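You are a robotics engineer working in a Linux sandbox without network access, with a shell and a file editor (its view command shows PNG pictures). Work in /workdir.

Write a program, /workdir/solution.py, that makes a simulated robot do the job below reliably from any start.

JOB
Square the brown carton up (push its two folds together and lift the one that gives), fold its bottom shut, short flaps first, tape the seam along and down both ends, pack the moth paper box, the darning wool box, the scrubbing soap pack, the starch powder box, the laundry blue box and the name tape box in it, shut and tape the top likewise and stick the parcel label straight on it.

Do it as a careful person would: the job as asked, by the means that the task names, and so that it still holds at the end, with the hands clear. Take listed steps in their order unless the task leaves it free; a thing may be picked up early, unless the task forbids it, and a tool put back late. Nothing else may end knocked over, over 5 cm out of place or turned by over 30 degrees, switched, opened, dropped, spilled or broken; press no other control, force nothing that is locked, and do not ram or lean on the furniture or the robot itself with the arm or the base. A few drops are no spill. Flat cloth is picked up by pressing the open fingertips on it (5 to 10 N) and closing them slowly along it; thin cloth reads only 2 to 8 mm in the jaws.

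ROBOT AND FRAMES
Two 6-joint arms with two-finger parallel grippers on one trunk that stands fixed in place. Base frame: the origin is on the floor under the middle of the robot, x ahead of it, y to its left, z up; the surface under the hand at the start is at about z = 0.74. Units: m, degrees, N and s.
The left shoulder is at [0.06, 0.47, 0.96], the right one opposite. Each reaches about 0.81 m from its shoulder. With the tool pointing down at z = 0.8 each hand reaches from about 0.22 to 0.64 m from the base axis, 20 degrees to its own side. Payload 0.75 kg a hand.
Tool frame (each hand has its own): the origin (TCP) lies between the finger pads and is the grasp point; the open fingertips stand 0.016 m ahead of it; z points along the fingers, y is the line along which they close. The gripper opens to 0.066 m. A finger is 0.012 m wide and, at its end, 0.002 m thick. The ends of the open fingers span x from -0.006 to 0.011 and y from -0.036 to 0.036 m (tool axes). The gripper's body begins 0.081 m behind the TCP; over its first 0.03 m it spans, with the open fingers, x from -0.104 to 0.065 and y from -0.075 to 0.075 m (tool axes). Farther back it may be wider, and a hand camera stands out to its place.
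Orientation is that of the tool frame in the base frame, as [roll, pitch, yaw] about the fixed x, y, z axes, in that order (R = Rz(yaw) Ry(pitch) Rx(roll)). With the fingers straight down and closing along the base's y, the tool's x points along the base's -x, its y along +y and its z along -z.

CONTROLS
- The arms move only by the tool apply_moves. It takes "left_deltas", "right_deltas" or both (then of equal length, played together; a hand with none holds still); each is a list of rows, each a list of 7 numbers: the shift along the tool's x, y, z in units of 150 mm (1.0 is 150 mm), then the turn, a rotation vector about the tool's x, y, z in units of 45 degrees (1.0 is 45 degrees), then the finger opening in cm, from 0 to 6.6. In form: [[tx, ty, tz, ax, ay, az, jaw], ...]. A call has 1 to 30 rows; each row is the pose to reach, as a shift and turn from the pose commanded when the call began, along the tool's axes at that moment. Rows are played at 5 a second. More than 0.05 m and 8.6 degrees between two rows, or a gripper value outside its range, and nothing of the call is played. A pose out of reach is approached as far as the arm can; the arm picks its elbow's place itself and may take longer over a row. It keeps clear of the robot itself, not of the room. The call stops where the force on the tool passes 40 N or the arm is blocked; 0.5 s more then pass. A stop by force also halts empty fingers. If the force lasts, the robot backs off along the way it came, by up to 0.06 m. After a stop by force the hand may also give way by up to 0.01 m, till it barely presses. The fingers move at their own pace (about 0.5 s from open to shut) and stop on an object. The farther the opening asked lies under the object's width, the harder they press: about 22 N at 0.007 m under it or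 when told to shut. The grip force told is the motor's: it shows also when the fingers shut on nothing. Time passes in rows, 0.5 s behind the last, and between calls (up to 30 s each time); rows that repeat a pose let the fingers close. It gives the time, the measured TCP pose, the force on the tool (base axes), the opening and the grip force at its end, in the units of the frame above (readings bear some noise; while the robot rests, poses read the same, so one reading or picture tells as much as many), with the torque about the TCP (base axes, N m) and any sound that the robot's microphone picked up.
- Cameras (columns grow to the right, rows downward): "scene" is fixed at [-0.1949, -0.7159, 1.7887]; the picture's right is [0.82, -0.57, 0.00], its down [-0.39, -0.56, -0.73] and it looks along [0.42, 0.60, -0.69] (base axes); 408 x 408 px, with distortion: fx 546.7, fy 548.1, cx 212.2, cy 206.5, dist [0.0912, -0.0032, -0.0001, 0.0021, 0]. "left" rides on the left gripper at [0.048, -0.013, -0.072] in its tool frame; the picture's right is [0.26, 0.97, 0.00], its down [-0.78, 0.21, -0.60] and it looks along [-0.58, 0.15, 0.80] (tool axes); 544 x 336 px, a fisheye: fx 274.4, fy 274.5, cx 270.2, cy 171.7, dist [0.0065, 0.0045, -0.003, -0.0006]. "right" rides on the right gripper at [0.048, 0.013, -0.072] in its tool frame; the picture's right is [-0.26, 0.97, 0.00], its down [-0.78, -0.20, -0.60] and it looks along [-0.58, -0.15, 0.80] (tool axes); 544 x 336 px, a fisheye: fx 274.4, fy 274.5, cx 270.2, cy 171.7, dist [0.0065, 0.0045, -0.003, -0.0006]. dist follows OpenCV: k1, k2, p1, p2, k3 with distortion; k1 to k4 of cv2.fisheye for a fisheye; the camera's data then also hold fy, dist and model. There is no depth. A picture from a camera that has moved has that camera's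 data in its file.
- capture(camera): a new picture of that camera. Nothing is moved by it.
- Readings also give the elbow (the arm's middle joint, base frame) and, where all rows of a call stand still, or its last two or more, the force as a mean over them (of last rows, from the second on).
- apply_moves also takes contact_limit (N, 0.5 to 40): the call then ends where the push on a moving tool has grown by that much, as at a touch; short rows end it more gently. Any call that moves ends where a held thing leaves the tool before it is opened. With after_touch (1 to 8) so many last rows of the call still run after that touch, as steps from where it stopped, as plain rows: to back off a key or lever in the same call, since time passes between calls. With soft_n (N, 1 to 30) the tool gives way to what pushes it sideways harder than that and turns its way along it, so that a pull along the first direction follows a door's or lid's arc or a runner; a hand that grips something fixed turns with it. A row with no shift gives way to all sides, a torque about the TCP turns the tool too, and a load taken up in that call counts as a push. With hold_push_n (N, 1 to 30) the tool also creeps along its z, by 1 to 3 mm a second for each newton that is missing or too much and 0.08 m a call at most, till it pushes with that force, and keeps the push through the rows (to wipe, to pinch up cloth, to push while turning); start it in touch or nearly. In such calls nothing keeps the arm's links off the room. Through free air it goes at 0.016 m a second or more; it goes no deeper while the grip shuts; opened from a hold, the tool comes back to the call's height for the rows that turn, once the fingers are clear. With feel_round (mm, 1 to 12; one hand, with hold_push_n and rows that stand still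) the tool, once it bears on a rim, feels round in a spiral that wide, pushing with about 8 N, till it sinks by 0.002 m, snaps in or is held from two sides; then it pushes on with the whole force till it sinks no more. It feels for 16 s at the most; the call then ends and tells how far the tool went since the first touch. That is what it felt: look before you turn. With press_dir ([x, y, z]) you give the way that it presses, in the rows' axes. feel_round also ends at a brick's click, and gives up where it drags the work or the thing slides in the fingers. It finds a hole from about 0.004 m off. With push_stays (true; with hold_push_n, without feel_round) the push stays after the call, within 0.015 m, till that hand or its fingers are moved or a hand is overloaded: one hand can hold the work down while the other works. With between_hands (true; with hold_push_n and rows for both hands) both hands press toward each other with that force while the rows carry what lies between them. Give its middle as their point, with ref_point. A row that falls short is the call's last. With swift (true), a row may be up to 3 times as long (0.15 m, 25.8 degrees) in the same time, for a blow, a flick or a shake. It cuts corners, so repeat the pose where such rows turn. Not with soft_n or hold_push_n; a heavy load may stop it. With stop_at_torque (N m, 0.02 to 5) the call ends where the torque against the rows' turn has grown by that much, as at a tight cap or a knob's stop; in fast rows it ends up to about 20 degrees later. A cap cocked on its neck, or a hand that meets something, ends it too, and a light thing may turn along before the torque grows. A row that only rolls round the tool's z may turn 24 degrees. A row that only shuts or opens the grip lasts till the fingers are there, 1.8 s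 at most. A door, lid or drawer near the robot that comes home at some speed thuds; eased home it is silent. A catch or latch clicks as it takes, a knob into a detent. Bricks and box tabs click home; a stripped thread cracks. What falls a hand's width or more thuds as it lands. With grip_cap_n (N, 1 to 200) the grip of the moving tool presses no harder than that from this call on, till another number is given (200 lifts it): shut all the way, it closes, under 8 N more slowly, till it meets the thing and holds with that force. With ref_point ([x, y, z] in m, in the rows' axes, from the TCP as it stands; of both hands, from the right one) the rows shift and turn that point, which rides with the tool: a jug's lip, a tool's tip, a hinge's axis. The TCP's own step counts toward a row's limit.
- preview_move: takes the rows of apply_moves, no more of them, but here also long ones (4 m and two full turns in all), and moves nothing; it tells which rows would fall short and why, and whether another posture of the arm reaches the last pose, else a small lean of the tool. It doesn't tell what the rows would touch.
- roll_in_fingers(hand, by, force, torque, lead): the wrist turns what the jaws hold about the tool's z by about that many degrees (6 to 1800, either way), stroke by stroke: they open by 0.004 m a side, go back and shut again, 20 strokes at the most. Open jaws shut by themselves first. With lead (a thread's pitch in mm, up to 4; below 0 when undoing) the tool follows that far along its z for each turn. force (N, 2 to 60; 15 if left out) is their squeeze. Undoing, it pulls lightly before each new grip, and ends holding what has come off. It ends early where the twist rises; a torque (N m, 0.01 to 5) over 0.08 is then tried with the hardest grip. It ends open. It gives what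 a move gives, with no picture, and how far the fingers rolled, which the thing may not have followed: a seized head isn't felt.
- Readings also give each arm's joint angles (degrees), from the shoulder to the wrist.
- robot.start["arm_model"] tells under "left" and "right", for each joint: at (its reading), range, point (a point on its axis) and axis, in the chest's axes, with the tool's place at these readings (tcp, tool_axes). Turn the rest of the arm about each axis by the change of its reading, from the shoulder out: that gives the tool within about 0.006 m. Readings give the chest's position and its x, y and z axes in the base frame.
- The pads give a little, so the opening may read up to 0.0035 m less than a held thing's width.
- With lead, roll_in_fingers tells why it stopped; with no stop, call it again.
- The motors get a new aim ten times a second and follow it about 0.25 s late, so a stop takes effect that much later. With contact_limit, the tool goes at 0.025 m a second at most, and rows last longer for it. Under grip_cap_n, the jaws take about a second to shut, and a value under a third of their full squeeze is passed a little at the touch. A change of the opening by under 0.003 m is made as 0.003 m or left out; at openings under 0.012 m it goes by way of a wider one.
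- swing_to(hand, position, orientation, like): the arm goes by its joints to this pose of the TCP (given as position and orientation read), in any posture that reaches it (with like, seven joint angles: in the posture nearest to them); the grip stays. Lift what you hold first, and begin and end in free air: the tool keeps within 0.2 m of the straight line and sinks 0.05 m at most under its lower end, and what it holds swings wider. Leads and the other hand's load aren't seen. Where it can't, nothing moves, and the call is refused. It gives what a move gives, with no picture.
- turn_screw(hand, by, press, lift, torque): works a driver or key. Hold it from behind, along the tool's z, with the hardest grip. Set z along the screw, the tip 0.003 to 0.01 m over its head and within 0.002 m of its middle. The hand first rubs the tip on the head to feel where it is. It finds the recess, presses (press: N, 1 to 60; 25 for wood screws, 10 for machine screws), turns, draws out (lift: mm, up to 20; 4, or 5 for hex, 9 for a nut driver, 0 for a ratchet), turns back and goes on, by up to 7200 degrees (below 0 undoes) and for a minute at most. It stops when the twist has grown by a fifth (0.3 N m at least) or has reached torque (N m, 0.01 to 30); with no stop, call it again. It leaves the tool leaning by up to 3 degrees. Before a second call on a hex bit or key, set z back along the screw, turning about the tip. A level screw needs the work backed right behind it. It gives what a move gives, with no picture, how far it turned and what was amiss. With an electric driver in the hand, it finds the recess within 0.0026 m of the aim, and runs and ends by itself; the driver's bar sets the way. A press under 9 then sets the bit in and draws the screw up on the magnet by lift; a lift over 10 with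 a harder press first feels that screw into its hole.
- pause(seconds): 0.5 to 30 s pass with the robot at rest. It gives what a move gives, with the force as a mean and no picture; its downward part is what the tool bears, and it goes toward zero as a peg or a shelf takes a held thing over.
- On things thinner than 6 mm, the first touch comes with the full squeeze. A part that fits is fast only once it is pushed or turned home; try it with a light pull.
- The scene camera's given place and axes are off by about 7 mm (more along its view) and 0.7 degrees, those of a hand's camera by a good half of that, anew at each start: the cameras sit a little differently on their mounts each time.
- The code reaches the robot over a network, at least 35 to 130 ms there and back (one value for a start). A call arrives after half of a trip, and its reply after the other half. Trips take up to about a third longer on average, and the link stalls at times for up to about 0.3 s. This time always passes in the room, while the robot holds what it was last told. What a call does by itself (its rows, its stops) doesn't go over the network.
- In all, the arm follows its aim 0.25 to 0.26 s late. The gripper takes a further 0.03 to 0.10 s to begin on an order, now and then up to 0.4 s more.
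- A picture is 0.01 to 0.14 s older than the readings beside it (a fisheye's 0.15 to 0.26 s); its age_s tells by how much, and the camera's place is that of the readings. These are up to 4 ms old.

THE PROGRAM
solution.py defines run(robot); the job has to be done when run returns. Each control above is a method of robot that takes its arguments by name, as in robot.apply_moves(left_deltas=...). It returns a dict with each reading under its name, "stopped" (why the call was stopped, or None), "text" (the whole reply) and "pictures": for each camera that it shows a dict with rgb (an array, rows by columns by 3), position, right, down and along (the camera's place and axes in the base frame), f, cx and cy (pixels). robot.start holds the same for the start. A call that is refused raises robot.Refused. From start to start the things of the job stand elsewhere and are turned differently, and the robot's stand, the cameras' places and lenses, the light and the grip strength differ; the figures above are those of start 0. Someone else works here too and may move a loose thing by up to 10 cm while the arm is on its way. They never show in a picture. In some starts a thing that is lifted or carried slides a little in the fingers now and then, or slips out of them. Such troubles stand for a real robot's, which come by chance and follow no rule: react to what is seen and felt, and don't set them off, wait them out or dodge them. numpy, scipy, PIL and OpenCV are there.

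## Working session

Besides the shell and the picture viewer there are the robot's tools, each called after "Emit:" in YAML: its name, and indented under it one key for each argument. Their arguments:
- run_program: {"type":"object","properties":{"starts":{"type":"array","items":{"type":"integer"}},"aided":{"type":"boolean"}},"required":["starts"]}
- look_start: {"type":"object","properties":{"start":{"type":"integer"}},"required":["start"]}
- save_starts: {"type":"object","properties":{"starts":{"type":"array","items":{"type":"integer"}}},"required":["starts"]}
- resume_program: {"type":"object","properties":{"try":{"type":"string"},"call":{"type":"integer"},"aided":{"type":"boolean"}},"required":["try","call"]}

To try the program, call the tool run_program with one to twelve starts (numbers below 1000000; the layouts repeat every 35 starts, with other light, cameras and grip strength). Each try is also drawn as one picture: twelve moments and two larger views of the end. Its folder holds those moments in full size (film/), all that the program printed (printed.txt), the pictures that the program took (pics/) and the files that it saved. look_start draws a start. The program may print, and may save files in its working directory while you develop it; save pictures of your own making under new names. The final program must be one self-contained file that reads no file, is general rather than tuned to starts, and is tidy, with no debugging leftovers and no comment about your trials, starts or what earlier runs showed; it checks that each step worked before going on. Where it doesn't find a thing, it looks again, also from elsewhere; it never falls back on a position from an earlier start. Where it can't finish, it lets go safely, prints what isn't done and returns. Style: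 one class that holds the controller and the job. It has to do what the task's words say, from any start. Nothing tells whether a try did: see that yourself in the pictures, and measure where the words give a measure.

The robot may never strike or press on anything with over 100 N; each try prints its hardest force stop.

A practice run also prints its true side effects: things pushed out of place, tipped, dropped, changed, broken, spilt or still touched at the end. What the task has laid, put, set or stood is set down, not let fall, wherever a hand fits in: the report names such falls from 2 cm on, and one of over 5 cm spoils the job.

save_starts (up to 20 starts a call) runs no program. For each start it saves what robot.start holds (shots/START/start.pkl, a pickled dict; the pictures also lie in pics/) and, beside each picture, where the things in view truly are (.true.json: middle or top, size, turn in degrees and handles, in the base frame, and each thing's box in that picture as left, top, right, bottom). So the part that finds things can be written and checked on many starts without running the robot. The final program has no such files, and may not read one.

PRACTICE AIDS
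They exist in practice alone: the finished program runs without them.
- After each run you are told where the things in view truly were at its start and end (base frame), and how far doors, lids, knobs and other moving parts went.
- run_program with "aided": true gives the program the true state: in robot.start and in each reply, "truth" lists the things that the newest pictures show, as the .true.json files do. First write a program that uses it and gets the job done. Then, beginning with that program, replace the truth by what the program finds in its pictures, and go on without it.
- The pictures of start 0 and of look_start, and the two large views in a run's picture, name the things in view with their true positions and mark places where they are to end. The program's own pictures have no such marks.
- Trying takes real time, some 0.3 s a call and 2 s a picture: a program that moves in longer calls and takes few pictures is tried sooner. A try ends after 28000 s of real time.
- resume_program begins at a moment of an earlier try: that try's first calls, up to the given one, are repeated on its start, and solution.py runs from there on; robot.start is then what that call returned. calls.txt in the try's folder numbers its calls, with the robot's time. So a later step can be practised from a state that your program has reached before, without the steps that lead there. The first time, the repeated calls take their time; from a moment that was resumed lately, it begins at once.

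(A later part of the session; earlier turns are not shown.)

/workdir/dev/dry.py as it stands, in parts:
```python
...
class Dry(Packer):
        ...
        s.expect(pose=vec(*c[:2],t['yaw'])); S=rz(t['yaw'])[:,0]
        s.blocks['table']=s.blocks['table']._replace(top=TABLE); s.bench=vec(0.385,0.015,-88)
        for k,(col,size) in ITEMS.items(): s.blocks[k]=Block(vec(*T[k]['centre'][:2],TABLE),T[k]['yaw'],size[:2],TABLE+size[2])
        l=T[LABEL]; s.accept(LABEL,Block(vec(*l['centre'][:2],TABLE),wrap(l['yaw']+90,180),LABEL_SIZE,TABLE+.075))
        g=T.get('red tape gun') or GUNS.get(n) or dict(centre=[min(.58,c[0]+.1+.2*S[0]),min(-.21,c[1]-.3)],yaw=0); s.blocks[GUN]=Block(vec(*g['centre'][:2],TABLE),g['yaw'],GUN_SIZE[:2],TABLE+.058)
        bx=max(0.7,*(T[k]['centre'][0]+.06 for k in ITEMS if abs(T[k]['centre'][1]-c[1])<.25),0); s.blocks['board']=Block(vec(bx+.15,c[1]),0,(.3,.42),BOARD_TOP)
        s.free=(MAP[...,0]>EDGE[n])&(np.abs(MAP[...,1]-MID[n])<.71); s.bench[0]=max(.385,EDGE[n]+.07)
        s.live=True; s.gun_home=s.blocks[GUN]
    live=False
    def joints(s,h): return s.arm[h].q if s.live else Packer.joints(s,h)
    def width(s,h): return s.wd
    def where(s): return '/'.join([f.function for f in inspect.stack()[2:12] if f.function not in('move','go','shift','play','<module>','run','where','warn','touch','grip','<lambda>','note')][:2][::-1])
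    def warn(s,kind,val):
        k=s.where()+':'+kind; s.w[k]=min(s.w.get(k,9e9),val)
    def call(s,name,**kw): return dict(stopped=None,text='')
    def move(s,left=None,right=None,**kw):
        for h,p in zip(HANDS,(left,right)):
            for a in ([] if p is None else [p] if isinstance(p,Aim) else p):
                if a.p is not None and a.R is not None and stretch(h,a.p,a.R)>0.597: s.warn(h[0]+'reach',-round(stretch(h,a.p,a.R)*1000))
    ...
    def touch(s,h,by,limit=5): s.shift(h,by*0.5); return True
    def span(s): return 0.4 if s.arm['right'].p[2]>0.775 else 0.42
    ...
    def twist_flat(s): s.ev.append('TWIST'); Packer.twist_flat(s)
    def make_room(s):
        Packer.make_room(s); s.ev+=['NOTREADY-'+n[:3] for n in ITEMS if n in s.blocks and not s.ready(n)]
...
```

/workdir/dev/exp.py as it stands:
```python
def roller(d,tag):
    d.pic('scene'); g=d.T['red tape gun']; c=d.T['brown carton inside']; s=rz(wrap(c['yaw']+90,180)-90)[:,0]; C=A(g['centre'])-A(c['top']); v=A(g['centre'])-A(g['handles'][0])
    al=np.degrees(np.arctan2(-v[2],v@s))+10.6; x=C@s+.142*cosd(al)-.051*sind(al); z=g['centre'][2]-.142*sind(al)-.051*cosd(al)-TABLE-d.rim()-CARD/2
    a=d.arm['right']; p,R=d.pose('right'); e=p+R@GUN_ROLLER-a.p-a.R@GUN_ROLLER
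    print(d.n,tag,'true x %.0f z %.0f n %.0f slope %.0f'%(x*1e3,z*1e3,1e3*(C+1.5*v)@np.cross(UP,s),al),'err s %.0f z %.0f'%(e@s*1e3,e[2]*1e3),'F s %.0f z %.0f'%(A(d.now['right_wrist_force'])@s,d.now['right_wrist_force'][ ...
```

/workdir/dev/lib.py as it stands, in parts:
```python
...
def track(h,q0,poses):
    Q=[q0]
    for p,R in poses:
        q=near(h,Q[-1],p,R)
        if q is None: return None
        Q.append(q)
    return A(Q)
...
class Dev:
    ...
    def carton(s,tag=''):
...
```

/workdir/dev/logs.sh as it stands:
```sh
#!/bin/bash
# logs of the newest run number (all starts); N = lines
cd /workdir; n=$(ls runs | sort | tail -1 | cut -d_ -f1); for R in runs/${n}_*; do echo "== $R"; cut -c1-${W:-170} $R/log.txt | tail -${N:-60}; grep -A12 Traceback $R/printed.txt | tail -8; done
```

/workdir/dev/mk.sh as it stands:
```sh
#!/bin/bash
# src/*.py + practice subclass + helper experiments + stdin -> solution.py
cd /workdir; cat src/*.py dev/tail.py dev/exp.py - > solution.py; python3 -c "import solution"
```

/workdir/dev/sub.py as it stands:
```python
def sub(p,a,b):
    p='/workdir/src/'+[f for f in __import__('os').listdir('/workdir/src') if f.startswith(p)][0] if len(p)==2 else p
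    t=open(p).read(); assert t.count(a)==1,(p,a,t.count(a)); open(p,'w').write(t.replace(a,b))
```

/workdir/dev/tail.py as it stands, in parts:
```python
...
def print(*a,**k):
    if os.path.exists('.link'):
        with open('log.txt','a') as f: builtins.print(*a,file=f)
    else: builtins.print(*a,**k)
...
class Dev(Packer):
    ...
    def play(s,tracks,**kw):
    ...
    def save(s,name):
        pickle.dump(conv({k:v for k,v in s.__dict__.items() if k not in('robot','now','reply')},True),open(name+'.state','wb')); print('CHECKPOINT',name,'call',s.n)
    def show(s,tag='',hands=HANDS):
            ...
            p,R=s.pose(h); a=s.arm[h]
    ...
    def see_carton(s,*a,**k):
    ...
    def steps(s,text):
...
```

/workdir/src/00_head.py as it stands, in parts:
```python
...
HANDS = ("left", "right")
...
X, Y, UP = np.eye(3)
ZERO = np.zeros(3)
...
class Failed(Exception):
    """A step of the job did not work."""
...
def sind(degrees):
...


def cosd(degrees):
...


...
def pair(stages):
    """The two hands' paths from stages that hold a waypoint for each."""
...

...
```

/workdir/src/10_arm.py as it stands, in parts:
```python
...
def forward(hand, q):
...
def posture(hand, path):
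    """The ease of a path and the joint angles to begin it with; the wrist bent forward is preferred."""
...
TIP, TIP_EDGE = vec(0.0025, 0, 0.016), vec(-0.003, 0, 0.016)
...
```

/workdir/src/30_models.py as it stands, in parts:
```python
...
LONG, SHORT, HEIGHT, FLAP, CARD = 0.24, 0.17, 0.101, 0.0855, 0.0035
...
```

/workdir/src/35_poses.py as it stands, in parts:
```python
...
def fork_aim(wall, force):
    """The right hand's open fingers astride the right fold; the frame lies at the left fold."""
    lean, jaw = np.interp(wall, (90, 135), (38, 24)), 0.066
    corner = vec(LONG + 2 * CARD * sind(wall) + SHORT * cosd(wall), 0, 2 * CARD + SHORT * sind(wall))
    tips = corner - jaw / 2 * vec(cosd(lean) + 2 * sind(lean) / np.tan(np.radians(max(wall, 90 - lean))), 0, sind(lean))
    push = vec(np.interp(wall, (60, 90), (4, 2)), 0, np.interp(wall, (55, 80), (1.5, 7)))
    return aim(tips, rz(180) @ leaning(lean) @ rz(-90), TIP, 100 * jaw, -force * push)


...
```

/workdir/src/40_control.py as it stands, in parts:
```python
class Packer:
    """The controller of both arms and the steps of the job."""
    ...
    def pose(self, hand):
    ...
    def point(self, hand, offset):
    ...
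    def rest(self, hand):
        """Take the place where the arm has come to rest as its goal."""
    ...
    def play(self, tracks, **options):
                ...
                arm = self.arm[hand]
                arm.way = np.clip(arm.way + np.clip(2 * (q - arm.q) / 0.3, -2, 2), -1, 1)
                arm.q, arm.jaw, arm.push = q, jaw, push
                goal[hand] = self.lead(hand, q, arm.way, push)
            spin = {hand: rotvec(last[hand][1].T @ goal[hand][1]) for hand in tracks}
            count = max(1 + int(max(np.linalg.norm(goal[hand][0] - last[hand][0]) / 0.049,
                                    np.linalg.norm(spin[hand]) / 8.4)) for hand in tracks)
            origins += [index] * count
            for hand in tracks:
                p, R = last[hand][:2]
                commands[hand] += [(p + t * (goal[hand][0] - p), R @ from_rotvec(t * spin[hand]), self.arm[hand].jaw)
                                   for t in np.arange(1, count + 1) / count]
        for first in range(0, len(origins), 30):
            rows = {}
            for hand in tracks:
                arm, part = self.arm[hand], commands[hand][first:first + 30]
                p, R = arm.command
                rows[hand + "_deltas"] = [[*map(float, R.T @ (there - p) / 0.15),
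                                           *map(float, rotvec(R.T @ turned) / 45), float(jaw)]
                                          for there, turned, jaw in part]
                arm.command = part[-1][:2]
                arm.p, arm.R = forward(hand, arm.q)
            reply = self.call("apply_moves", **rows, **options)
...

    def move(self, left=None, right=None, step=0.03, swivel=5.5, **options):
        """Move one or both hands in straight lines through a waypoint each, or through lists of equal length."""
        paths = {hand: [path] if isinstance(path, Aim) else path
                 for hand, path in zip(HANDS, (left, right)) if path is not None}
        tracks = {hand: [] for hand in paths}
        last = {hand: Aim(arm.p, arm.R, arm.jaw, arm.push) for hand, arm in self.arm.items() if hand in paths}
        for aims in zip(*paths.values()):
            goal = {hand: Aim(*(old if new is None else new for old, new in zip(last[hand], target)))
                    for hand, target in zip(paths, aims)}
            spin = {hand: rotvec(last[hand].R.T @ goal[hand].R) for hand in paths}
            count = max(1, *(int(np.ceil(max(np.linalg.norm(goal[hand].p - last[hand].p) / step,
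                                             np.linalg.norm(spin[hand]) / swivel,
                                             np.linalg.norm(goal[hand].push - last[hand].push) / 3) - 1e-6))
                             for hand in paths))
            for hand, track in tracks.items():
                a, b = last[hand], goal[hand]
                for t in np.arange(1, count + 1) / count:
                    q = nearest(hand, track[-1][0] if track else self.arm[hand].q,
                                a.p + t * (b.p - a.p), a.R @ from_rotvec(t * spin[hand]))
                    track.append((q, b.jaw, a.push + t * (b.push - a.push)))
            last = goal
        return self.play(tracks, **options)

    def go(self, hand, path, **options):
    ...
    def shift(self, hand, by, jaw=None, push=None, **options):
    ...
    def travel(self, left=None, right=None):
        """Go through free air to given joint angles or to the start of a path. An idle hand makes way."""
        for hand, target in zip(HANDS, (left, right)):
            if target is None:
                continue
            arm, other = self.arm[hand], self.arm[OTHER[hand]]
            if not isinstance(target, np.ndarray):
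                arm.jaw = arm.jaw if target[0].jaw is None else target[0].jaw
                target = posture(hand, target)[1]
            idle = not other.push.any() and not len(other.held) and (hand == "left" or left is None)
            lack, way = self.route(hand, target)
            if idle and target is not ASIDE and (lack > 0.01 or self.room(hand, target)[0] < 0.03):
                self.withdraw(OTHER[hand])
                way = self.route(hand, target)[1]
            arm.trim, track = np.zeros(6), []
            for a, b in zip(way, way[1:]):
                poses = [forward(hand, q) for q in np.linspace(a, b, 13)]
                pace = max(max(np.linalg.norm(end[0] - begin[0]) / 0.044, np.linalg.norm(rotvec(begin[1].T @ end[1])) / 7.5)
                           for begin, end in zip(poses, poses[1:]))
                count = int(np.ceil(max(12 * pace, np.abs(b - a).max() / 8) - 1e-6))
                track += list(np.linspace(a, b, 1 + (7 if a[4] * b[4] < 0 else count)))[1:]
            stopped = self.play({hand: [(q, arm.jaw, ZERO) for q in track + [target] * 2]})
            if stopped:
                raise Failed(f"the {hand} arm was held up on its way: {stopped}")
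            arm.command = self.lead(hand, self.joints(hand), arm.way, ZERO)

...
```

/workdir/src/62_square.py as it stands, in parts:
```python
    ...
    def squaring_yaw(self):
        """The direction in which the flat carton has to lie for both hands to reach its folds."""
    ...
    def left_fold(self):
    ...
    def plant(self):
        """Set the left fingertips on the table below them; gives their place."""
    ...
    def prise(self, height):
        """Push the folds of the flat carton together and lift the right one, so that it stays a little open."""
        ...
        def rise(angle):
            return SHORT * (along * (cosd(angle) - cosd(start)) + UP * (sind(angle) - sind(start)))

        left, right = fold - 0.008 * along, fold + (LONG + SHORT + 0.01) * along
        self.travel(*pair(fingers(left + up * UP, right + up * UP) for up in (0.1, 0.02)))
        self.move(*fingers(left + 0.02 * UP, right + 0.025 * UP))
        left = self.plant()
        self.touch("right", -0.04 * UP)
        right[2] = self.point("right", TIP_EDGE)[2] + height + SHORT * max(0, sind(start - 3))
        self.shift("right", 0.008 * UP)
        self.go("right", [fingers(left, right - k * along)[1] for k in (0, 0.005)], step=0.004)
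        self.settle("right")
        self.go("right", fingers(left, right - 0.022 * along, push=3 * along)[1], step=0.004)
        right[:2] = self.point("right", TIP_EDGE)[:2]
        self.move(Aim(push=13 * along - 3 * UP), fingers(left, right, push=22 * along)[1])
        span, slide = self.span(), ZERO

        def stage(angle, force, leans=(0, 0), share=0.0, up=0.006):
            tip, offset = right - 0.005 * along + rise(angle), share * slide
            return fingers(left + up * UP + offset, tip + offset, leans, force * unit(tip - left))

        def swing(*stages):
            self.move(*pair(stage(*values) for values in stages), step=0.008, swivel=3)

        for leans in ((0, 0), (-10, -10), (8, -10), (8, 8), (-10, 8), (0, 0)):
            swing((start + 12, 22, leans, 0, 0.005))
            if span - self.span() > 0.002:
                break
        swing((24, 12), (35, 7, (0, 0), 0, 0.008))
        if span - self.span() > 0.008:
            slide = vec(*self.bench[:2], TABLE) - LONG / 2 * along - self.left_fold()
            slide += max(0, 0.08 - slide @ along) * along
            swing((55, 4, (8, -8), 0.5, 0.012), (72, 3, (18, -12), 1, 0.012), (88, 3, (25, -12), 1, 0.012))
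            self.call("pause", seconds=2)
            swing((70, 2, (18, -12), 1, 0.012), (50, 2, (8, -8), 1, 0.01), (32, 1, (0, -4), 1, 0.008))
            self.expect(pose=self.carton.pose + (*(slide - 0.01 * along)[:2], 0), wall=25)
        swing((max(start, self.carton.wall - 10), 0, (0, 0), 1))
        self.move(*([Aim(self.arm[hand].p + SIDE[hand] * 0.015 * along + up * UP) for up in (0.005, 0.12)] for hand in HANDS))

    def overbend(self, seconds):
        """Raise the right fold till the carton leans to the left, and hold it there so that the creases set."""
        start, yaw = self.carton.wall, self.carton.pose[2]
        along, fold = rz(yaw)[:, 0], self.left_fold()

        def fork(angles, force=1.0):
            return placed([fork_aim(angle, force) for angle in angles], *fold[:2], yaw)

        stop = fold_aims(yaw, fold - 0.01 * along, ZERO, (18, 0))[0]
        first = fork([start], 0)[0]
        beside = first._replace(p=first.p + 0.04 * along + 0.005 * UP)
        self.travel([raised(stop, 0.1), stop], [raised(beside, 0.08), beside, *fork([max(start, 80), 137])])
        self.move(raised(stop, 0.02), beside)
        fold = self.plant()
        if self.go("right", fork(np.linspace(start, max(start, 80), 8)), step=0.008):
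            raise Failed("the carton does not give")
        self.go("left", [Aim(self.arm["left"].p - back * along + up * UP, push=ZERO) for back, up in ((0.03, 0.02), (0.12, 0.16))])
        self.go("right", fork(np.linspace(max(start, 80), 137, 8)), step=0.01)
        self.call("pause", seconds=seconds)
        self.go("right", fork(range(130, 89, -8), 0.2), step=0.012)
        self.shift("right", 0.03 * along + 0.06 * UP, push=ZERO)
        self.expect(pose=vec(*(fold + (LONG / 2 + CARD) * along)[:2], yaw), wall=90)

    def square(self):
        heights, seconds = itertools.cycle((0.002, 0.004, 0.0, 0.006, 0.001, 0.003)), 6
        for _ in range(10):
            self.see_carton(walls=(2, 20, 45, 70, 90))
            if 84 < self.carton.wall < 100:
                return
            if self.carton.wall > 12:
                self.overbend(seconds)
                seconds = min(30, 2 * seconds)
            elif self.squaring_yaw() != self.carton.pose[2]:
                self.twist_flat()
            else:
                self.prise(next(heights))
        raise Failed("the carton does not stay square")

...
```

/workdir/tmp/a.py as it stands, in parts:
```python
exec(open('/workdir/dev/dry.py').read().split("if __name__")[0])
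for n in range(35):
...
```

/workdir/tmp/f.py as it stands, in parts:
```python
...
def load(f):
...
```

```bash
cd /workdir; N=160 W=170 dev/logs.sh | grep -v CHECKP
```

```text
== runs/072_start5
--- square call 100 t=236
  carton 104 [0.421 -0.013] -79 wall 2 [0 0 0 0] views 2
   T  bawa=178 in[0.359 0.066 0.828] y-79 lewa=2
  carton 132 [0.406 -0.084] -80 wall 21 [0 0 0 0] views 2
   T  bawa=160 in[0.348 -0.009 0.828] y-80 lewa=20 riwa=20
  carton 150 [0.362 0.150] -82 wall 30 [0 0 0 0] views 2
   T  bawa=150 in[0.305 0.222 0.828] y-81 lewa=30 riwa=30
  >> 153 stopped in row 3 (left hand): the force on the tool passed its limit at 48 N (the readings are from after the stop); the commanded pose is now the mea
  !! 157 right REACH
  !! 159 right REACH
  carton 165 [0.339 0.288] -85 wall 19 [0 0 0 0] views 2
   T  bawa=162 in[0.284 0.368 0.828] y-85 lewa=18 riwa=18
  >> 170 heard: thud
  !! 172 right REACH
  !! 175 right REACH
  !! 177 right REACH
  !! 178 right REACH
  carton 183 [0.339 0.324] -87 wall 20 [0 0 0 0] views 2
   T  C[0.329 0.406 0.742] yaw-87.0 tilt0 bawa=161 in[0.285 0.404 0.828] y-87 riwa=19
  !! 190 right LIMIT [61 72 26 25 52 47] REACH
  !! 193 right REACH
  !! 195 right REACH
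  !! 196 right REACH
  carton 201 [0.343 0.338] -88 wall 20 [0 0 0 0] views 2
   T  C[0.334 0.420 0.742] yaw-88.0 tilt0 bawa=161 in[0.289 0.418 0.828] y-88 lewa=19
  !! 208 right LIMIT [61 72 26 24 51 49] REACH
  !! 211 right REACH
  !! 213 right REACH
  !! 215 right REACH
  carton 220 [0.324 0.351] -94 wall 29 [0 0 0 0] views 2
   T  C[0.324 0.427 0.743] yaw-94.0 tilt1 bawa=152 in[0.281 0.430 0.831] y-94 riwa=28
  !! 227 right LIMIT [66 70 26 16 49 63] REACH
  !! 229 right REACH
  !! 231 right REACH
  !! 233 right REACH
  carton 238 [0.324 0.355] -94 wall 29 [0 0 0 0] views 2
   T  C[0.324 0.431 0.743] yaw-94.0 tilt1 bawa=152 in[0.281 0.434 0.831] y-94 riwa=28
  !! 245 right LIMIT [66 70 26 16 49 64] REACH
  !! 247 right REACH
  !! 249 right REACH
  !! 251 right REACH
  carton 256 [0.324 0.357] -95 wall 29 [0 0 0 0] views 2
   T  C[0.325 0.433 0.743] yaw-94.0 tilt1 bawa=152 in[0.282 0.437 0.831] y-94 riwa=28
  !! 263 right LIMIT [66 70 26 15 49 65] REACH
  !! 265 right REACH
  !! 268 right REACH
  !! 270 right REACH
  carton 275 [0.327 0.358] -95 wall 29 [0 0 0 0] views 2
   T  C[0.328 0.435 0.743] yaw-95.0 tilt2 bawa=152 in[0.286 0.438 0.831] y-95 riwa=28
  !! 282 right LIMIT [67 70 26 14 49 66] REACH
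  !! 284 right REACH
  !! 287 right REACH
  !! 289 right REACH
Trying again: the carton does not stay square.
  carton 296 [0.323 0.369] -94 wall 30 [0 0 0 0] views 2
   T  C[0.325 0.446 0.743] yaw-94.0 tilt2 bawa=152 in[0.283 0.450 0.832] y-94 lewa=28 riwa=28
  !! 303 right LIMIT [67 70 26 15 49 65] REACH
  !! 305 right REACH
  !! 308 right REACH
  !! 310 right REACH
  carton 315 [0.328 0.374] -94 wall 27 [0 0 0 0] views 2
   T  C[0.326 0.452 0.745] yaw-94.0 tilt3 babo=-3 bawa=154 in[0.285 0.455 0.834] y-94 riwa=26
  !! 322 right LIMIT [67 70 26 16 49 64] REACH
  !! 324 right REACH
  !! 327 right REACH
  !! 329 right REACH
  carton 334 [0.328 0.381] -95 wall 27 [0 0 0 0] views 2
   T  C[0.326 0.460 0.745] yaw-95.0 tilt3 bawa=154 in[0.286 0.463 0.833] y-95 riwa=26
  !! 341 right LIMIT [67 70 26 15 48 65] REACH
  !! 343 right REACH
  !! 346 right REACH
  !! 348 right REACH
  carton 353 [0.329 0.386] -95 wall 27 [0 0 0 0] views 2
   T  C[0.328 0.464 0.744] yaw-95.0 tilt2 bawa=154 in[0.287 0.468 0.833] y-95 riwa=26
  !! 354 right REACH
  !! 355 right REACH
  !! 360 right LIMIT [67 70 26 15 48 66] REACH
  !! 362 right REACH
  !! 365 right REACH
  !! 367 right REACH
  carton 372 [0.335 0.388] -96 wall 26 [0 0 0 0] views 2
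   T  C[0.332 0.465 0.745] yaw-96.0 tilt3 babo=-3 bawa=154 in[0.291 0.469 0.833] y-96 riwa=26
  !! 373 right REACH
  !! 374 right REACH
  !! 378 right LIMIT [67 70 26 14 48 67] REACH
  !! 380 right REACH
  !! 383 right REACH
  !! 385 right REACH
  carton 390 [0.334 0.389] -96 wall 27 [0 0 0 0] views 2
   T  C[0.333 0.466 0.744] yaw-96.0 tilt2 babo=-3 bawa=153 in[0.293 0.471 0.832] y-96 riwa=27
  !! 391 right REACH
  !! 392 right REACH
  !! 397 right LIMIT [67 70 26 14 48 68] REACH
  !! 399 right REACH
  !! 402 right REACH
  !! 404 right REACH
  carton 409 [0.335 0.390] -96 wall 27 [0 0 0 0] views 2
   T  C[0.335 0.468 0.744] yaw-96.0 tilt3 babo=-3 bawa=154 in[0.294 0.472 0.833] y-96 riwa=26
  !! 410 right REACH
  !! 411 right REACH
  !! 416 right LIMIT [68 70 26 13 48 68] REACH
  !! 418 right REACH
  !! 421 right REACH
  !! 423 right REACH
  carton 428 [0.336 0.391] -96 wall 27 [0 0 0 0] views 2
   T  C[0.335 0.469 0.745] yaw-97.0 tilt3 babo=-3 bawa=154 in[0.295 0.474 0.833] y-97 riwa=26
  !! 429 right REACH
  !! 430 right LIMIT [66 69 27 14 48 66] REACH
  !! 431 right LIMIT [66 69 27 14 48 66]
  !! 432 right LIMIT [66 69 27 14 48 66]
  !! 435 right LIMIT [67 70 26 13 48 68] REACH
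  !! 437 right REACH
  !! 440 right REACH
  !! 442 right REACH
  carton 447 [0.336 0.391] -96 wall 27 [0 0 0 0] views 2
   T  C[0.336 0.469 0.745] yaw-97.0 tilt3 babo=-3 bawa=154 in[0.296 0.474 0.834] y-97 riwa=26
  !! 448 right REACH
  !! 449 right LIMIT [66 70 26 14 49 66] REACH
  !! 450 right LIMIT [66 70 26 14 49 66]
  !! 451 right LIMIT [66 70 26 14 49 66]
  !! 454 right LIMIT [68 70 26 13 48 68] REACH
  !! 456 right REACH
  !! 459 right REACH
  !! 461 right REACH
  carton 466 [0.339 0.391] -97 wall 27 [0 0 0 0] views 2
   T  C[0.339 0.469 0.745] yaw-97.0 tilt3 bawa=154 in[0.299 0.474 0.834] y-97 riwa=26
  !! 467 right REACH
  !! 468 right LIMIT [66 69 27 14 48 67] REACH
  !! 469 right LIMIT [66 69 27 14 48 67]
  !! 470 right LIMIT [66 69 27 14 48 67]
  !! 473 right LIMIT [67 70 26 13 48 69] REACH
  !! 475 right REACH
  !! 478 right REACH
  !! 480 right REACH
CRASH Traceback (most recent call last):
  File "solution.py", line 1880, in run
    try: trial(robot)
  File "solution.py", line 1888, in trial
    d=Dev(robot,'067_start5/c100'); d.steps("square,invert,fold_flaps,tape,set_upright,flare,pack,fold_flaps,tape,stick_label,return_gun,finish")
  File "solution.py", line 1862, in steps
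    st=st.strip(); s.insist(getattr(s,st)) if "(" not in st else (eval("s."+st.replace(";",",")), s.save(f"c{s.n}"))
  File "solution.py", line 1864, in insist
    print(f"--- {step.__name__} call {s.n} t={s.now['time']:.0f}"); r=Packer.insist(s,step,*a,**dict(k,tries=s.TRIES))
  File "solution.py", line 1061, in insist
    return step(*arguments)
  File "solution.py", line 1408, in square
    raise Failed("the carton does not stay square")
<run_path>.Failed: the carton does not stay square
```

```bash
cd /workdir; cat > dev/data.py <<'E'
"""dev/data.py run first last: goals, errors and forces per play"""
import pickle,sys,glob
exec(open('/workdir/src/00_head.py').read()+open('/workdir/src/10_arm.py').read())
np.set_printoptions(precision=0,suppress=True,linewidth=200)
f=open(glob.glob('/workdir/runs/'+sys.argv[1]+'*/data.pkl')[0],'rb')
while True:
    try: d=pickle.load(f)
    except EOFError: break
    if int(sys.argv[2])<=d['n']<=int(sys.argv[3]):
        p,R=forward(d['h'],d['q']); pm,Rm=forward(d['h'],d['qm']); i=lambda v:' '.join('%.0f'%x for x in v)
        print(d['n'],d['h'][0],d['rows'],'| goal',i(p*1000),'| err',i((pm-p)*1000),'| F',i(d['F']),'| push',i(d['push']),str(d['st'] or '')[11:50])
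E
python3 dev/data.py 072 133 146; python3 dev/data.py 071 150 158
```

```text
133 l 12 | goal 369 134 851 | err -0 -1 -4 | F 0 -0 0 | push 0 0 0 
134 r 8 | goal 440 -275 884 | err -1 -0 -1 | F 0 -1 1 | push 0 0 0 
135 l 3 | goal 369 134 771 | err -1 1 1 | F -2 1 2 | push 0 0 0 
135 r 3 | goal 440 -275 804 | err 1 -0 0 | F 0 1 1 | push 0 0 0 
136 l 2 | goal 369 134 771 | err 2 -1 1 | F -2 1 2 | push 0 0 0 
137 l 2 | goal 369 134 771 | err -1 -0 -1 | F -1 0 1 | push 0 0 0 
137 r 2 | goal 440 -275 804 | err -2 -2 -1 | F 1 0 -2 | push 0 0 0 
138 l 9 | goal 370 135 761 | err 0 -0 0 | F 2 -2 1 | push 0 0 0 row 5 (left hand): the force on the too
139 l 1 | goal 370 135 761 | err -0 0 0 | F 3 -1 4 | push 0 0 -3 
141 r 31 | goal 417 -126 907 | err 19 -31 -10 | F -1 -20 9 | push -0 3 -7 
142 l 8 | goal 351 253 921 | err -1 -1 -3 | F 1 -0 -1 | push 0 0 0 
143 r 20 | goal 396 -0 864 | err -7 -2 -13 | F -2 -5 2 | push -0 2 -7 
145 r 12 | goal 413 -104 909 | err -3 1 -7 | F 4 3 0 | push -0 0 -1 
146 r 3 | goal 418 -134 969 | err -1 -1 -5 | F -1 -1 -1 | push 0 0 0 
152 r 31 | goal 419 -149 918 | err 1 -6 -3 | F -4 -8 11 | push -0 3 -7 
154 l 8 | goal 363 189 826 | err -0 -0 0 | F -0 0 1 | push 0 0 0 row 5 (right hand): the held thing left
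156 r 22 | goal 459 -74 909 | err 0 0 0 | F 3 0 1 | push 0 0 0 row 21 (right hand): the arm was blocke
```

```bash
cd /workdir
python3 - <<'E'
exec(open('dev/sub.py').read())
sub('35','(38, 24)), 0.066','(38, 24)), 0.03')
sub('35','np.interp(wall, (55, 80), (1.5, 7))','np.interp(wall, (60, 90), (1.5, 8))')
sub('40','''                for hand in tracks:
                    self.rest(hand)
                if "held thing" in stopped and not any(len(self.arm[hand].held) for hand in tracks):
                    done = max(1, origins[first + int(re.search(r"row (\\d+)", reply["text"])[1]) - 1])
                    return self.play({hand: track[done:] for hand, track in tracks.items()}, **options)
                return stopped
''','''                done = origins[first + int(re.search(r"row (\\d+)", reply["text"] + " row 1")[1]) - 1]
                return self.resume({hand: track[max(done, 1):] for hand, track in tracks.items()}, stopped, options)
''')
sub('40','''    def move(self, left''','''    def resume(self, tracks, stopped, options):
        """A stop halts both arms. The rest of the rows is played if empty fingers only lost touch with a thing."""
        goals = {hand: (arm.q, arm.jaw, arm.push) for hand, arm in self.arm.items() if hand not in tracks}
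        for hand in HANDS:
            self.rest(hand)
        for hand, goal in goals.items():
            if goal[2].any():
                self.play({hand: [goal]})
        if "held thing" in stopped and not any(len(arm.held) for arm in self.arm.values()):
            return self.play(tracks, **options)
        return stopped

    def move(self, left''')
sub('40','''                target = posture(hand, target)[1]
''','''                easy, target = posture(hand, target)
                if easy < -0.7:
                    raise Failed(f"the {hand} hand does not reach")
''')
sub('62','''            return SHORT * (along * (cosd(angle) - cosd(start)) + UP * (sind(angle) - sind(start)))

        left, right = fold - 0.008 * along, fold + (LONG + SHORT + 0.01) * along
        self.travel(*pair(fingers(left + up * UP, right + up * UP) for up in (0.1, 0.02)))
        self.move(*fingers(left + 0.02 * UP, right + 0.025 * UP))
        left = self.plant()
        self.touch("right", -0.04 * UP)
        right[2] = self.point("right", TIP_EDGE)[2] + height + SHORT * max(0, sind(start - 3))
        self.shift("right", 0.008 * UP)
''','''            return SHORT * (along * cosd(angle) + UP * sind(angle))

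        left, right = fold - 0.008 * along, fold + (LONG + 0.01) * along + rise(start - 2)
        self.travel(*pair(fingers(left + up * UP, right + up * UP) for up in (0.1, 0.02)))
        self.move(*fingers(left + 0.02 * UP, right + 0.025 * UP))
        left = self.plant()
        if start < 6:
            self.touch("right", -0.05 * UP)
            right[2] = self.point("right", TIP_EDGE)[2] + height
            self.shift("right", 0.008 * UP)
''')
sub('62','''right - 0.005 * along + rise(angle), share''','''right - 0.005 * along + rise(max(angle, start)) - rise(start), share''')
sub('62','''        for leans in ((0, 0), (-10, -10), (8, -10), (8, 8), (-10, 8), (0, 0)):
            swing((start + 12, 22, leans, 0, 0.005))
            if span - self.span() > 0.002:
                break
        swing((24, 12), (35, 7, (0, 0), 0, 0.008))
        if span - self.span() > 0.008:''','''        for leans in ((0, 0), (-10, -10), (8, -10), (8, 8), (-10, 8), (0, 0)) if start < 12 else ():
            swing((start + 12, 22, leans, 0, 0.005))
            if span - self.span() > 0.002:
                break
        swing((24, 12), (35, 7, (0, 0), 0, 0.008))
        if start > 12 or span - self.span() > 0.008:''')
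sub('62','''push=22 * along)[1])
        span''','''push=(22 if start < 12 else 5) * along)[1])
        span''')
sub('62','''wall=25)
        swing((max(start, self.carton.wall - 10), 0, (0, 0), 1))''','''wall=max(start, 22))
        swing((self.carton.wall - 8, 0, (0, 0), 1))''')
sub('62','ZERO, (18, 0))[0]','ZERO, (27, 0))[0]')
sub('62','*fork([max(start, 80), 137])]','*fork([93, 137])]')
sub('62','first.p + 0.04 * along + 0.005 * UP','first.p + 0.045 * along + 0.003 * UP')
sub('62','np.linspace(start, max(start, 80), 8)','np.linspace(start, 93, 8)')
sub('62','''        self.go("right", fork(np.linspace(max(start, 80), 137, 8)), step=0.01)
''','''        if self.now["right_wrist_force"][2] < 3:
            raise Failed("the carton slid away")
        self.go("right", fork(np.linspace(93, 137, 8)), step=0.01)
''')
sub('62','''        self.shift("right", 0.03 * along + 0.06 * UP, push=ZERO)''','''        self.shift("right", 0.03 * along + 0.06 * UP, 5.0, ZERO)''')
sub('62','''        for _ in range(10):
            self.see_carton(walls=(2, 20, 45, 70, 90))
            if 84 < self.carton.wall < 100:
                return
            if self.carton.wall > 12:
                self.overbend(seconds)
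                seconds = min(30, 2 * seconds)
            elif self.squaring_yaw() != self.carton.pose[2]:
                self.twist_flat()
''','''        for _ in range(9):
            self.see_carton(walls=(2, 20, 45, 70, 90))
            if self.carton.wall > 84:
                return
            if self.carton.wall > 12 and self.left_fold()[1] < self.bench[1] + LONG / 2 + 0.04:
                self.overbend(seconds)
                seconds = min(30, 2 * seconds)
                continue
            self.make_room()
            if self.carton.wall < 6 and self.squaring_yaw() != self.carton.pose[2]:
                self.twist_flat()
''')
sub('dev/dry.py','''    live=False
''','''    live=False
    now=property(lambda s: dict(s._now,right_wrist_force=[0,0,9]),lambda s,v: setattr(s,'_now',v))
''')
sub('dev/tail.py','''    TRIES=2''','''    TRIES=2
    def travel(s,*a,**k):
        if s.n>s.LIMIT: raise KeyboardInterrupt
        return Packer.travel(s,*a,**k)
    LIMIT=1500''')
E
python3 dev/dry.py make_room,square,invert 0 5 13 19 34| cut -c1-200; dev/mk.sh <<'E'
def trial(robot):
    d=Dev(robot,'067_start5/c100'); d.see_carton(walls=(2,20)); d.prise(0.002); d.see_carton(walls=(2,20)); d.save('open'); d.film=d.n+6; d.overbend(6); d.show()
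E
```

```text
0 2s tapR scrL staL TWIST square/overbend:r-tape g=-2
5 2s tapR darL staL
13 2s tapR scrL namL RAKE-mot-l29-66 square/overbend:r-tape g=-6
19 2s tapR scrL namL motL TWIST twist_flat/twist_flat:r-tape g=-1 square/overbend:r-tape g=-2
34 2s tapR lauL darL NOTREADY-nam NOTREADY-nam prise/swing:r-tape g=-5 square/prise:r-tape g=-9
```

Emit:
resume_program:
  try: "067_start5"
  call: 100
  aided: true

```text
start 5: the program ran to its end; ended at 340 s after 53 calls; force stops 0; side effects: none; picture: runs/073_start5/film.png
truly, at the start (base frame, m): brown carton middle [0.403, 0.074, 0.742], turned -79.0 degrees; moth paper box middle [0.477, 0.498, 0.752], turned 127.0 degrees; brown carton inside top [0.359, 0.066, 0.828], turned -79.0 degrees; darning wool box middle [0.687, 0.393, 0.755], turned 31.0 degrees; scrubbing soap pack middle [0.443, 0.347, 0.757], turned 75.0 degrees; starch powder box middle [0.604, 0.106, 0.759], turned -163.0 degrees; laundry blue box middle [0.366, 0.48, 0.755], turned -98.0 degrees; name tape box middle [0.585, 0.244, 0.753], turned 147.0 degrees; parcel label middle [0.446, -0.499, 0.815], turned -71.0 degrees; brown carton front bottom flap middle [0.311, 0.057, 0.742], turned to 0.0 degrees (shut 90.0, open 0.0); brown carton left bottom flap middle [0.308, 0.092, 0.749], turned to 0.0 degrees (shut 90.0, open 0.0); brown carton back bottom flap middle [0.342, -0.11, 0.752], turned to 0.0 degrees (shut 90.0, open 0.0); brown carton left wall middle [0.396, 0.109, 0.749], turned to 2.0 degrees (shut 90.0, open 0.0); brown carton back wall middle [0.434, -0.093, 0.752], turned to 178.0 degrees (shut 90.0, open 0.0); brown carton left top flap middle [0.485, 0.125, 0.749], turned to 0.0 degrees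 (shut 90.0, open 0.0); brown carton front top flap middle [0.495, 0.092, 0.742], turned to 0.0 degrees (shut 90.0, open 0.0)
truly, at the end (base frame, m): brown carton middle [0.394, 0.008, 0.742], turned -78.0 degrees; moth paper box middle [0.477, 0.498, 0.752], turned 127.0 degrees; brown carton inside top [0.35, -0.001, 0.828], turned -78.0 degrees; darning wool box middle [0.326, 0.336, 0.755], turned 93.0 degrees; scrubbing soap pack middle [0.443, 0.347, 0.757], turned 75.0 degrees; starch powder box middle [0.594, 0.423, 0.759], turned -155.0 degrees; laundry blue box middle [0.366, 0.48, 0.755], turned -98.0 degrees; name tape box middle [0.585, 0.244, 0.753], turned 147.0 degrees; parcel label middle [0.446, -0.499, 0.815], turned -71.0 degrees; brown carton right wall middle [0.418, -0.108, 0.829], turned to 91.9 degrees (shut 90.0, open 0.0); brown carton left wall middle [0.369, 0.13, 0.829], turned to 91.9 degrees (shut 90.0, open 0.0); brown carton back wall middle [0.393, 0.014, 0.915], turned to 88.1 degrees (shut 90.0, open 0.0); brown carton right top flap middle [0.506, -0.09, 0.829], turned to -0.0 degrees (shut 90.0, open 0.0); brown carton left bottom flap middle [0.281, 0.112, 0.829], turned to 0.0 degrees (shut 90.0, open 0.0); brown carton right bottom flap middle [0.329, -0.126, 0.829], turned to 0.0 degrees (shut 90.0, open 0.0); brown carton left top flap middle [0.457, 0.148, 0.829], turned to 0.0 degrees (shut 90.0, open 0.0)
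truly, parts that move: brown carton front bottom flap turns from 90 (shut) to 0 (open) degrees: 0 at the start, 0 to 0.1 on the way, 0.1 at the end; brown carton left bottom flap turns from 90 (shut) to 0 (open) degrees: 0 at the start, 0 to 0 on the way, 0 at the end; brown carton back bottom flap turns from 90 (shut) to 0 (open) degrees: 0 at the start, 0 to 0 on the way, 0 at the end; brown carton left wall turns from 90 (shut) to 0 (open) degrees: 2 at the start, 2 to 135 on the way, 91.9 at the end; brown carton back wall turns from 90 (shut) to 0 (open) degrees: 178 at the start, 45 to 178 on the way, 88.1 at the end; brown carton left top flap turns from 90 (shut) to 0 (open) degrees: 0 at the start, 0 to 0 on the way, 0 at the end; brown carton front top flap turns from 90 (shut) to 0 (open) degrees: 0 at the start, 0 to 0.3 on the way, 0.3 at the end; brown carton right bottom flap turns from 90 (shut) to 0 (open) degrees: -0 at the start, -0 to -0 on the way, 0 at the end
```

```bash
cd /workdir; N=40 W=170 dev/logs.sh; python3 dev/data.py 073 138 170 | tail -8
```

```text
== runs/073_start5
  carton 104 [0.421 -0.013] -79 wall 2 [0 0 0 0] views 2
   T  bawa=178 in[0.359 0.066 0.828] y-79 lewa=2
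  carton 130 [0.417 -0.080] -77 wall 16 [0 0 0 0] views 2
   T  C[0.397 0.004 0.742] yaw-77.0 tilt0 bawa=165 in[0.354 -0.007 0.828] y-77 lewa=15 riwa=15
CHECKPOINT open call 130
   T f C[0.397 0.004 0.742] yaw-77.0 tilt0 bawa=165 in[0.354 -0.007 0.828] y-77 lewa=15 riwa=15
   T f C[0.397 0.004 0.742] yaw-77.0 tilt0 bawa=165 in[0.354 -0.007 0.828] y-77 lewa=15 riwa=15
   T f C[0.397 0.012 0.742] yaw-76.0 tilt0 bawa=88 in[0.353 0.001 0.828] y-76 lewa=92 riwa=92
   T f C[0.397 0.012 0.742] yaw-76.0 tilt0 bawa=87 in[0.353 0.001 0.828] y-76 lewa=93 riwa=93
  >> 145 stopped in row 6 (right hand): the held thing left the tool; the commanded pose is now the measured one
   T f C[0.396 0.014 0.742] yaw-78.0 tilt0 bawa=45 in[0.352 0.005 0.828] y-78 lewa=135 riwa=135
   T f C[0.396 0.014 0.742] yaw-78.0 tilt0 bawa=45 in[0.352 0.005 0.828] y-78 lewa=135 riwa=135
   T f C[0.394 0.008 0.742] yaw-78.0 tilt0 bawa=85 in[0.350 -0.001 0.829] y-78 lewa=95 riwa=95
   T f C[0.394 0.008 0.742] yaw-78.0 tilt0 bawa=88 in[0.350 -0.001 0.828] y-78 lewa=92 riwa=92
153  L p[0.340 0.256 0.918] e[-0 0 -0] r[0 0 0] F[-1 0 -0] w0.6 q[65 42 -108]
153  R p[0.435 -0.141 0.979] e[-1 -0 -1] r[-1 0 0] F[1 -0 -3] w49.9 q[40 69 1]
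138 l 1 | goal 368 140 760 | err 0 -0 0 | F -3 1 5 | push 0 0 -3 
141 r 38 | goal 427 -103 920 | err 1 1 -0 | F -2 -3 10 | push -0 2 -8 
143 l 8 | goal 340 256 920 | err 0 -1 -2 | F 3 -1 -1 | push 0 0 0 
146 r 10 | goal 402 4 871 | err -0 0 5 | F -4 -9 13 | push -0 2 -8 
147 r 15 | goal 402 4 871 | err -0 0 5 | F -4 -9 13 | push -0 2 -8 
150 r 13 | goal 429 -111 920 | err -5 2 0 | F 4 3 3 | push -0 0 -2 
152 r 3 | goal 436 -141 980 | err -1 -0 -1 | F 1 -0 -3 | push 0 0 0 
```

```bash
cd /workdir; dev/mk.sh <<'E'
def trial(robot):
    d=Dev(robot,'067_start5/c100'); d.LIMIT=750; d.steps("square,invert,fold_flaps,tape,set_upright,flare,pack,fold_flaps,tape,stick_label,return_gun,finish")
E
cat > dev/logs.sh <<'E'
#!/bin/bash
# logs of the newest run number (all starts); N = lines, R = run glob
cd /workdir; n=${R:-$(ls runs | sort | tail -1 | cut -d_ -f1)}; for R in runs/${n}*; do echo "== $R"; grep -v CHECKP $R/log.txt | sed 's/; the commanded pose.*//' | uniq | cut -c1-${W:-150} | tail -${N:-60}; grep -A12 Traceback $R/printed.txt | tail -8; done
E
```

```text
(no output)
```

Emit:
resume_program:
  try: "067_start5"
  call: 100
  aided: true

```text
start 5: the program ran to its end; ended at 620 s after 159 calls; force stops 2, the hardest at 49 N; side effects: none; picture: runs/074_start5/film.png
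truly, at the start (base frame, m): brown carton middle [0.403, 0.074, 0.742], turned -79.0 degrees; moth paper box middle [0.477, 0.498, 0.752], turned 127.0 degrees; brown carton inside top [0.359, 0.066, 0.828], turned -79.0 degrees; darning wool box middle [0.687, 0.393, 0.755], turned 31.0 degrees; scrubbing soap pack middle [0.443, 0.347, 0.757], turned 75.0 degrees; starch powder box middle [0.604, 0.106, 0.759], turned -163.0 degrees; laundry blue box middle [0.366, 0.48, 0.755], turned -98.0 degrees; name tape box middle [0.585, 0.244, 0.753], turned 147.0 degrees; parcel label middle [0.446, -0.499, 0.815], turned -71.0 degrees; brown carton front bottom flap middle [0.311, 0.057, 0.742], turned to 0.0 degrees (shut 90.0, open 0.0); brown carton left bottom flap middle [0.308, 0.092, 0.749], turned to 0.0 degrees (shut 90.0, open 0.0); brown carton back bottom flap middle [0.342, -0.11, 0.752], turned to 0.0 degrees (shut 90.0, open 0.0); brown carton left wall middle [0.396, 0.109, 0.749], turned to 2.0 degrees (shut 90.0, open 0.0); brown carton back wall middle [0.434, -0.093, 0.752], turned to 178.0 degrees (shut 90.0, open 0.0); brown carton left top flap middle [0.485, 0.125, 0.749], turned to 0.0 degrees (shut 90.0, open 0.0); brown carton front top flap middle [0.495, 0.092, 0.742], turned to 0.0 degrees (shut 90.0, open 0.0)
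truly, at the end (base frame, m): brown carton middle [0.328, 0.092, 0.874], turned -10.0 degrees; moth paper box middle [0.477, 0.498, 0.752], turned 127.0 degrees; brown carton inside top [0.342, 0.169, 0.933], turned -10.0 degrees; darning wool box middle [0.326, 0.336, 0.755], turned 93.0 degrees; starch powder box middle [0.594, 0.423, 0.759], turned -155.0 degrees; laundry blue box middle [0.366, 0.48, 0.755], turned -98.0 degrees; name tape box middle [0.585, 0.244, 0.753], turned 147.0 degrees; parcel label middle [0.446, -0.499, 0.815], turned -71.0 degrees; brown carton front bottom flap middle [0.326, 0.077, 0.967], turned to 1.1 degrees (shut 90.0, open 0.0); brown carton left bottom flap middle [0.251, 0.179, 0.966], turned to 43.4 degrees (shut 90.0, open 0.0); brown carton back bottom flap middle [0.356, 0.244, 0.997], turned to 1.0 degrees (shut 90.0, open 0.0); brown carton right bottom flap middle [0.422, 0.152, 0.95], turned to 69.6 degrees (shut 90.0, open 0.0); brown carton left wall middle [0.224, 0.198, 0.889], turned to 89.7 degrees (shut 90.0, open 0.0); brown carton back wall middle [0.359, 0.261, 0.904], turned to 90.3 degrees (shut 90.0, open 0.0); brown carton right wall middle [0.464, 0.155, 0.889], turned to 89.7 degrees (shut 90.0, open 0.0); brown carton front top flap middle [0.331, 0.109, 0.782], turned to 1.0 degrees (shut 90.0, open 0.0)
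truly, parts that move: brown carton front bottom flap turns from 90 (shut) to 0 (open) degrees: 0 at the start, -0.3 to 2.2 on the way, 1.1 at the end; brown carton left bottom flap turns from 90 (shut) to 0 (open) degrees: 0 at the start, 0 to 78 on the way, 43.4 at the end; brown carton back bottom flap turns from 90 (shut) to 0 (open) degrees: 0 at the start, -1.5 to 4 on the way, 1 at the end; brown carton left wall turns from 90 (shut) to 0 (open) degrees: 2 at the start, 2 to 135 on the way, 89.7 at the end; brown carton back wall turns from 90 (shut) to 0 (open) degrees: 178 at the start, 45 to 178 on the way, 90.3 at the end; brown carton left top flap turns from 90 (shut) to 0 (open) degrees: 0 at the start, 0 to 0 on the way, -0 at the end; brown carton front top flap turns from 90 (shut) to 0 (open) degrees: 0 at the start, 0 to 1 on the way, 1 at the end; brown carton right bottom flap turns from 90 (shut) to 0 (open) degrees: -0 at the start, -0 to 122.3 on the way, 69.6 at the end
```

```bash
cd /workdir; N=130 dev/logs.sh
```

```text
== runs/074_start5
--- square call 100 t=236
  carton 104 [0.421 -0.013] -79 wall 2 [0 0 0 0] views 2
   T  bawa=178 in[0.359 0.066 0.828] y-79 lewa=2
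  carton 130 [0.408 -0.082] -80 wall 19 [0 0 0 0] views 2
   T  bawa=162 in[0.350 -0.007 0.828] y-80 lewa=18 riwa=18
  >> 141 stopped in row 6 (right hand): the held thing left the tool
  carton 149 [0.390 0.004] -82 wall 92 [0 0 0 0] views 2
   T  C[0.390 0.005 0.742] yaw-82.0 tilt0 bawa=88 in[0.346 -0.002 0.828] y-82 lewa=92 riwa=92
--- invert call 149 t=344
--- fold_flaps call 161 t=382
  carton 167 [0.378 0.013] -84 wall 87 [10 3 -7 -0] views 2
   T  C[0.299 0.014 0.876] yaw-87.0 tilt90 in[0.385 0.018 0.921] y-87 lewa=89 riwa=89
  >> 173 stopped in row 20 (left hand): the force on the tool passed its limit at 45 N (the readings are from after the stop)
  >> 175 stopped in row 6 (left hand): the force on the tool passed its limit at 49 N (the readings are from after the stop)
  carton 183 [0.367 -0.008] -81 wall 89 [15 85 -3 85] views 2
   T  C[0.282 -0.019 0.876] yaw-82.0 tilt90 bawa=89 in[0.367 -0.007 0.921] y-82 lebo=44 lewa=91 ribo=70 riwa=91
  carton 199 [0.375 0.015] -90 wall 91 [17 85 -11 85] views 2
   T  C[0.297 0.016 0.876] yaw-90.0 tilt90 bawa=88 in[0.384 0.017 0.921] y-90 lebo=44 lewa=92 ribo=70 riwa=92
  >> 205 stopped in row 13 (left hand): the arm was blocked (hand on something outside)
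  >> 207 stopped in row 10 (left hand): the arm was blocked (hand on something outside)
--- tape call 207 t=515
--- tape_half call 207 t=515
Trying again: the carton is not as it should be.
--- tape_half call 233 t=567
Trying again: the carton is not as it should be.
CRASH nsist
    print(f"--- {step.__name__} call {s.n} t={s.now['time']:.0f}"); r=Packer.insist(s,step,*a,**dict(k,tries=s.TRIES))
  File "solution.py", line 1071, in insist
    return step(*arguments)
  File "solution.py", line 1598, in tape
    self.insist(self.tape_half)
  File "solution.py", line 1879, in insist
    print(f"--- {step.__name__} call {s.n} t={s.now['time']:.0f}"); r=Packer.insist(s,step,*a,**dict(k,tries=s.TRIES))
  File "solution.py", line 1071, in insist
    return step(*arguments)
  File "solution.py", line 1585, in tape_half
    self.centre_carton()
  File "solution.py", line 1452, in centre_carton
    views = self.see_carton()
  File "solution.py", line 1872, in see_carton
    V=Packer.see_carton(s,*a,**k); c=s.carton
  File "solution.py", line 1060, in see_carton
    raise Failed("the carton is not as it should be")
<run_path>.Failed: the carton is not as it should be
```

```bash
cd /workdir; python3 dev/data.py 074 168 176; diff <(grep -A5 "def short_flap_aim" runs/063_start5/solution.py) <(grep -A5 "def short_flap_aim" src/35_poses.py); grep -A10 "def fold_short_flaps" runs/063_start5/solution.py;  python3 dev/data.py 063 153 160; ls runs/074_start5/film
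```

```text
168 l 10 | goal 362 172 1059 | err -0 -2 2 | F -2 2 -2 | push 0 0 0 
169 r 9 | goal 395 -146 1059 | err 2 -5 -6 | F -4 -2 -2 | push 0 0 0 
170 l 2 | goal 362 172 999 | err 1 1 -1 | F -0 -1 2 | push 0 0 0 
170 r 2 | goal 395 -146 999 | err 2 -2 1 | F 0 0 1 | push 0 0 0 
171 l 2 | goal 362 172 999 | err 0 0 -1 | F -2 1 -1 | push 0 0 0 
171 r 2 | goal 395 -146 999 | err -1 2 -2 | F -1 -0 1 | push 0 0 0 
172 l 2 | goal 362 172 999 | err 1 -1 2 | F -2 1 -2 | push 0 0 0 
172 r 2 | goal 395 -146 999 | err -2 1 -3 | F 2 2 -1 | push 0 0 0 
173 l 23 | goal 380 82 955 | err -0 0 -0 | F -0 0 2 | push 0 0 0 row 20 (left hand): the force on the to
173 r 23 | goal 390 -60 921 | err 0 0 0 | F -0 -0 0 | push 0 0 0 row 20 (left hand): the force on the to
175 l 19 | goal 381 86 954 | err 0 0 0 | F -1 -0 1 | push 0 0 0 row 6 (left hand): the force on the too
175 r 19 | goal 385 -59 909 | err -0 -0 0 | F -2 -2 1 | push 0 0 0 row 6 (left hand): the force on the too
176 l 13 | goal 363 154 1155 | err 1 -3 -1 | F 0 -0 -2 | push 0 0 0 
    def fold_short_flaps(self, farthest, seconds):
        def at(angle, radius=0.06, force=0.0):
            return short_flap_aim(self.rim() - CARD, angle, radius, force)

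        start = self.upper_flaps()[SHORT_FLAPS].min()
        self.fold([raised(at(start - 25, 0.07), 0.06), at(start - 25, 0.07),
                   *(at(angle, force=4.5 * (angle > start)) for angle in np.linspace(start, farthest, 11))],
                  [*map(at, np.linspace(farthest - 15, 70, 5)), at(20, 0.13)], seconds)
        self.upper_flaps()[SHORT_FLAPS] = 85
        self.expect()

154 l 10 | goal 392 236 1125 | err -1 -3 0 | F -3 0 -1 | push 0 0 0 
156 r 16 | goal 188 -52 1136 | err 3 -1 -2 | F -1 -3 -2 | push 0 0 0 
158 l 10 | goal 384 172 1058 | err 1 3 -0 | F -1 2 -1 | push 0 0 0 
159 r 14 | goal 399 -148 1058 | err -1 0 -1 | F -2 -3 -2 | push 0 0 0 
160 l 2 | goal 384 172 998 | err -1 -1 -1 | F -0 0 1 | push 0 0 0 
160 r 2 | goal 399 -148 998 | err 1 2 1 | F 0 1 0 | push 0 0 0 
00_234s.png
01_266s.png
02_283s.png
03_318s.png
04_337s.png
05_377s.png
06_400s.png
07_448s.png
08_474s.png
09_539s.png
10_570s.png
11_620s.png
```

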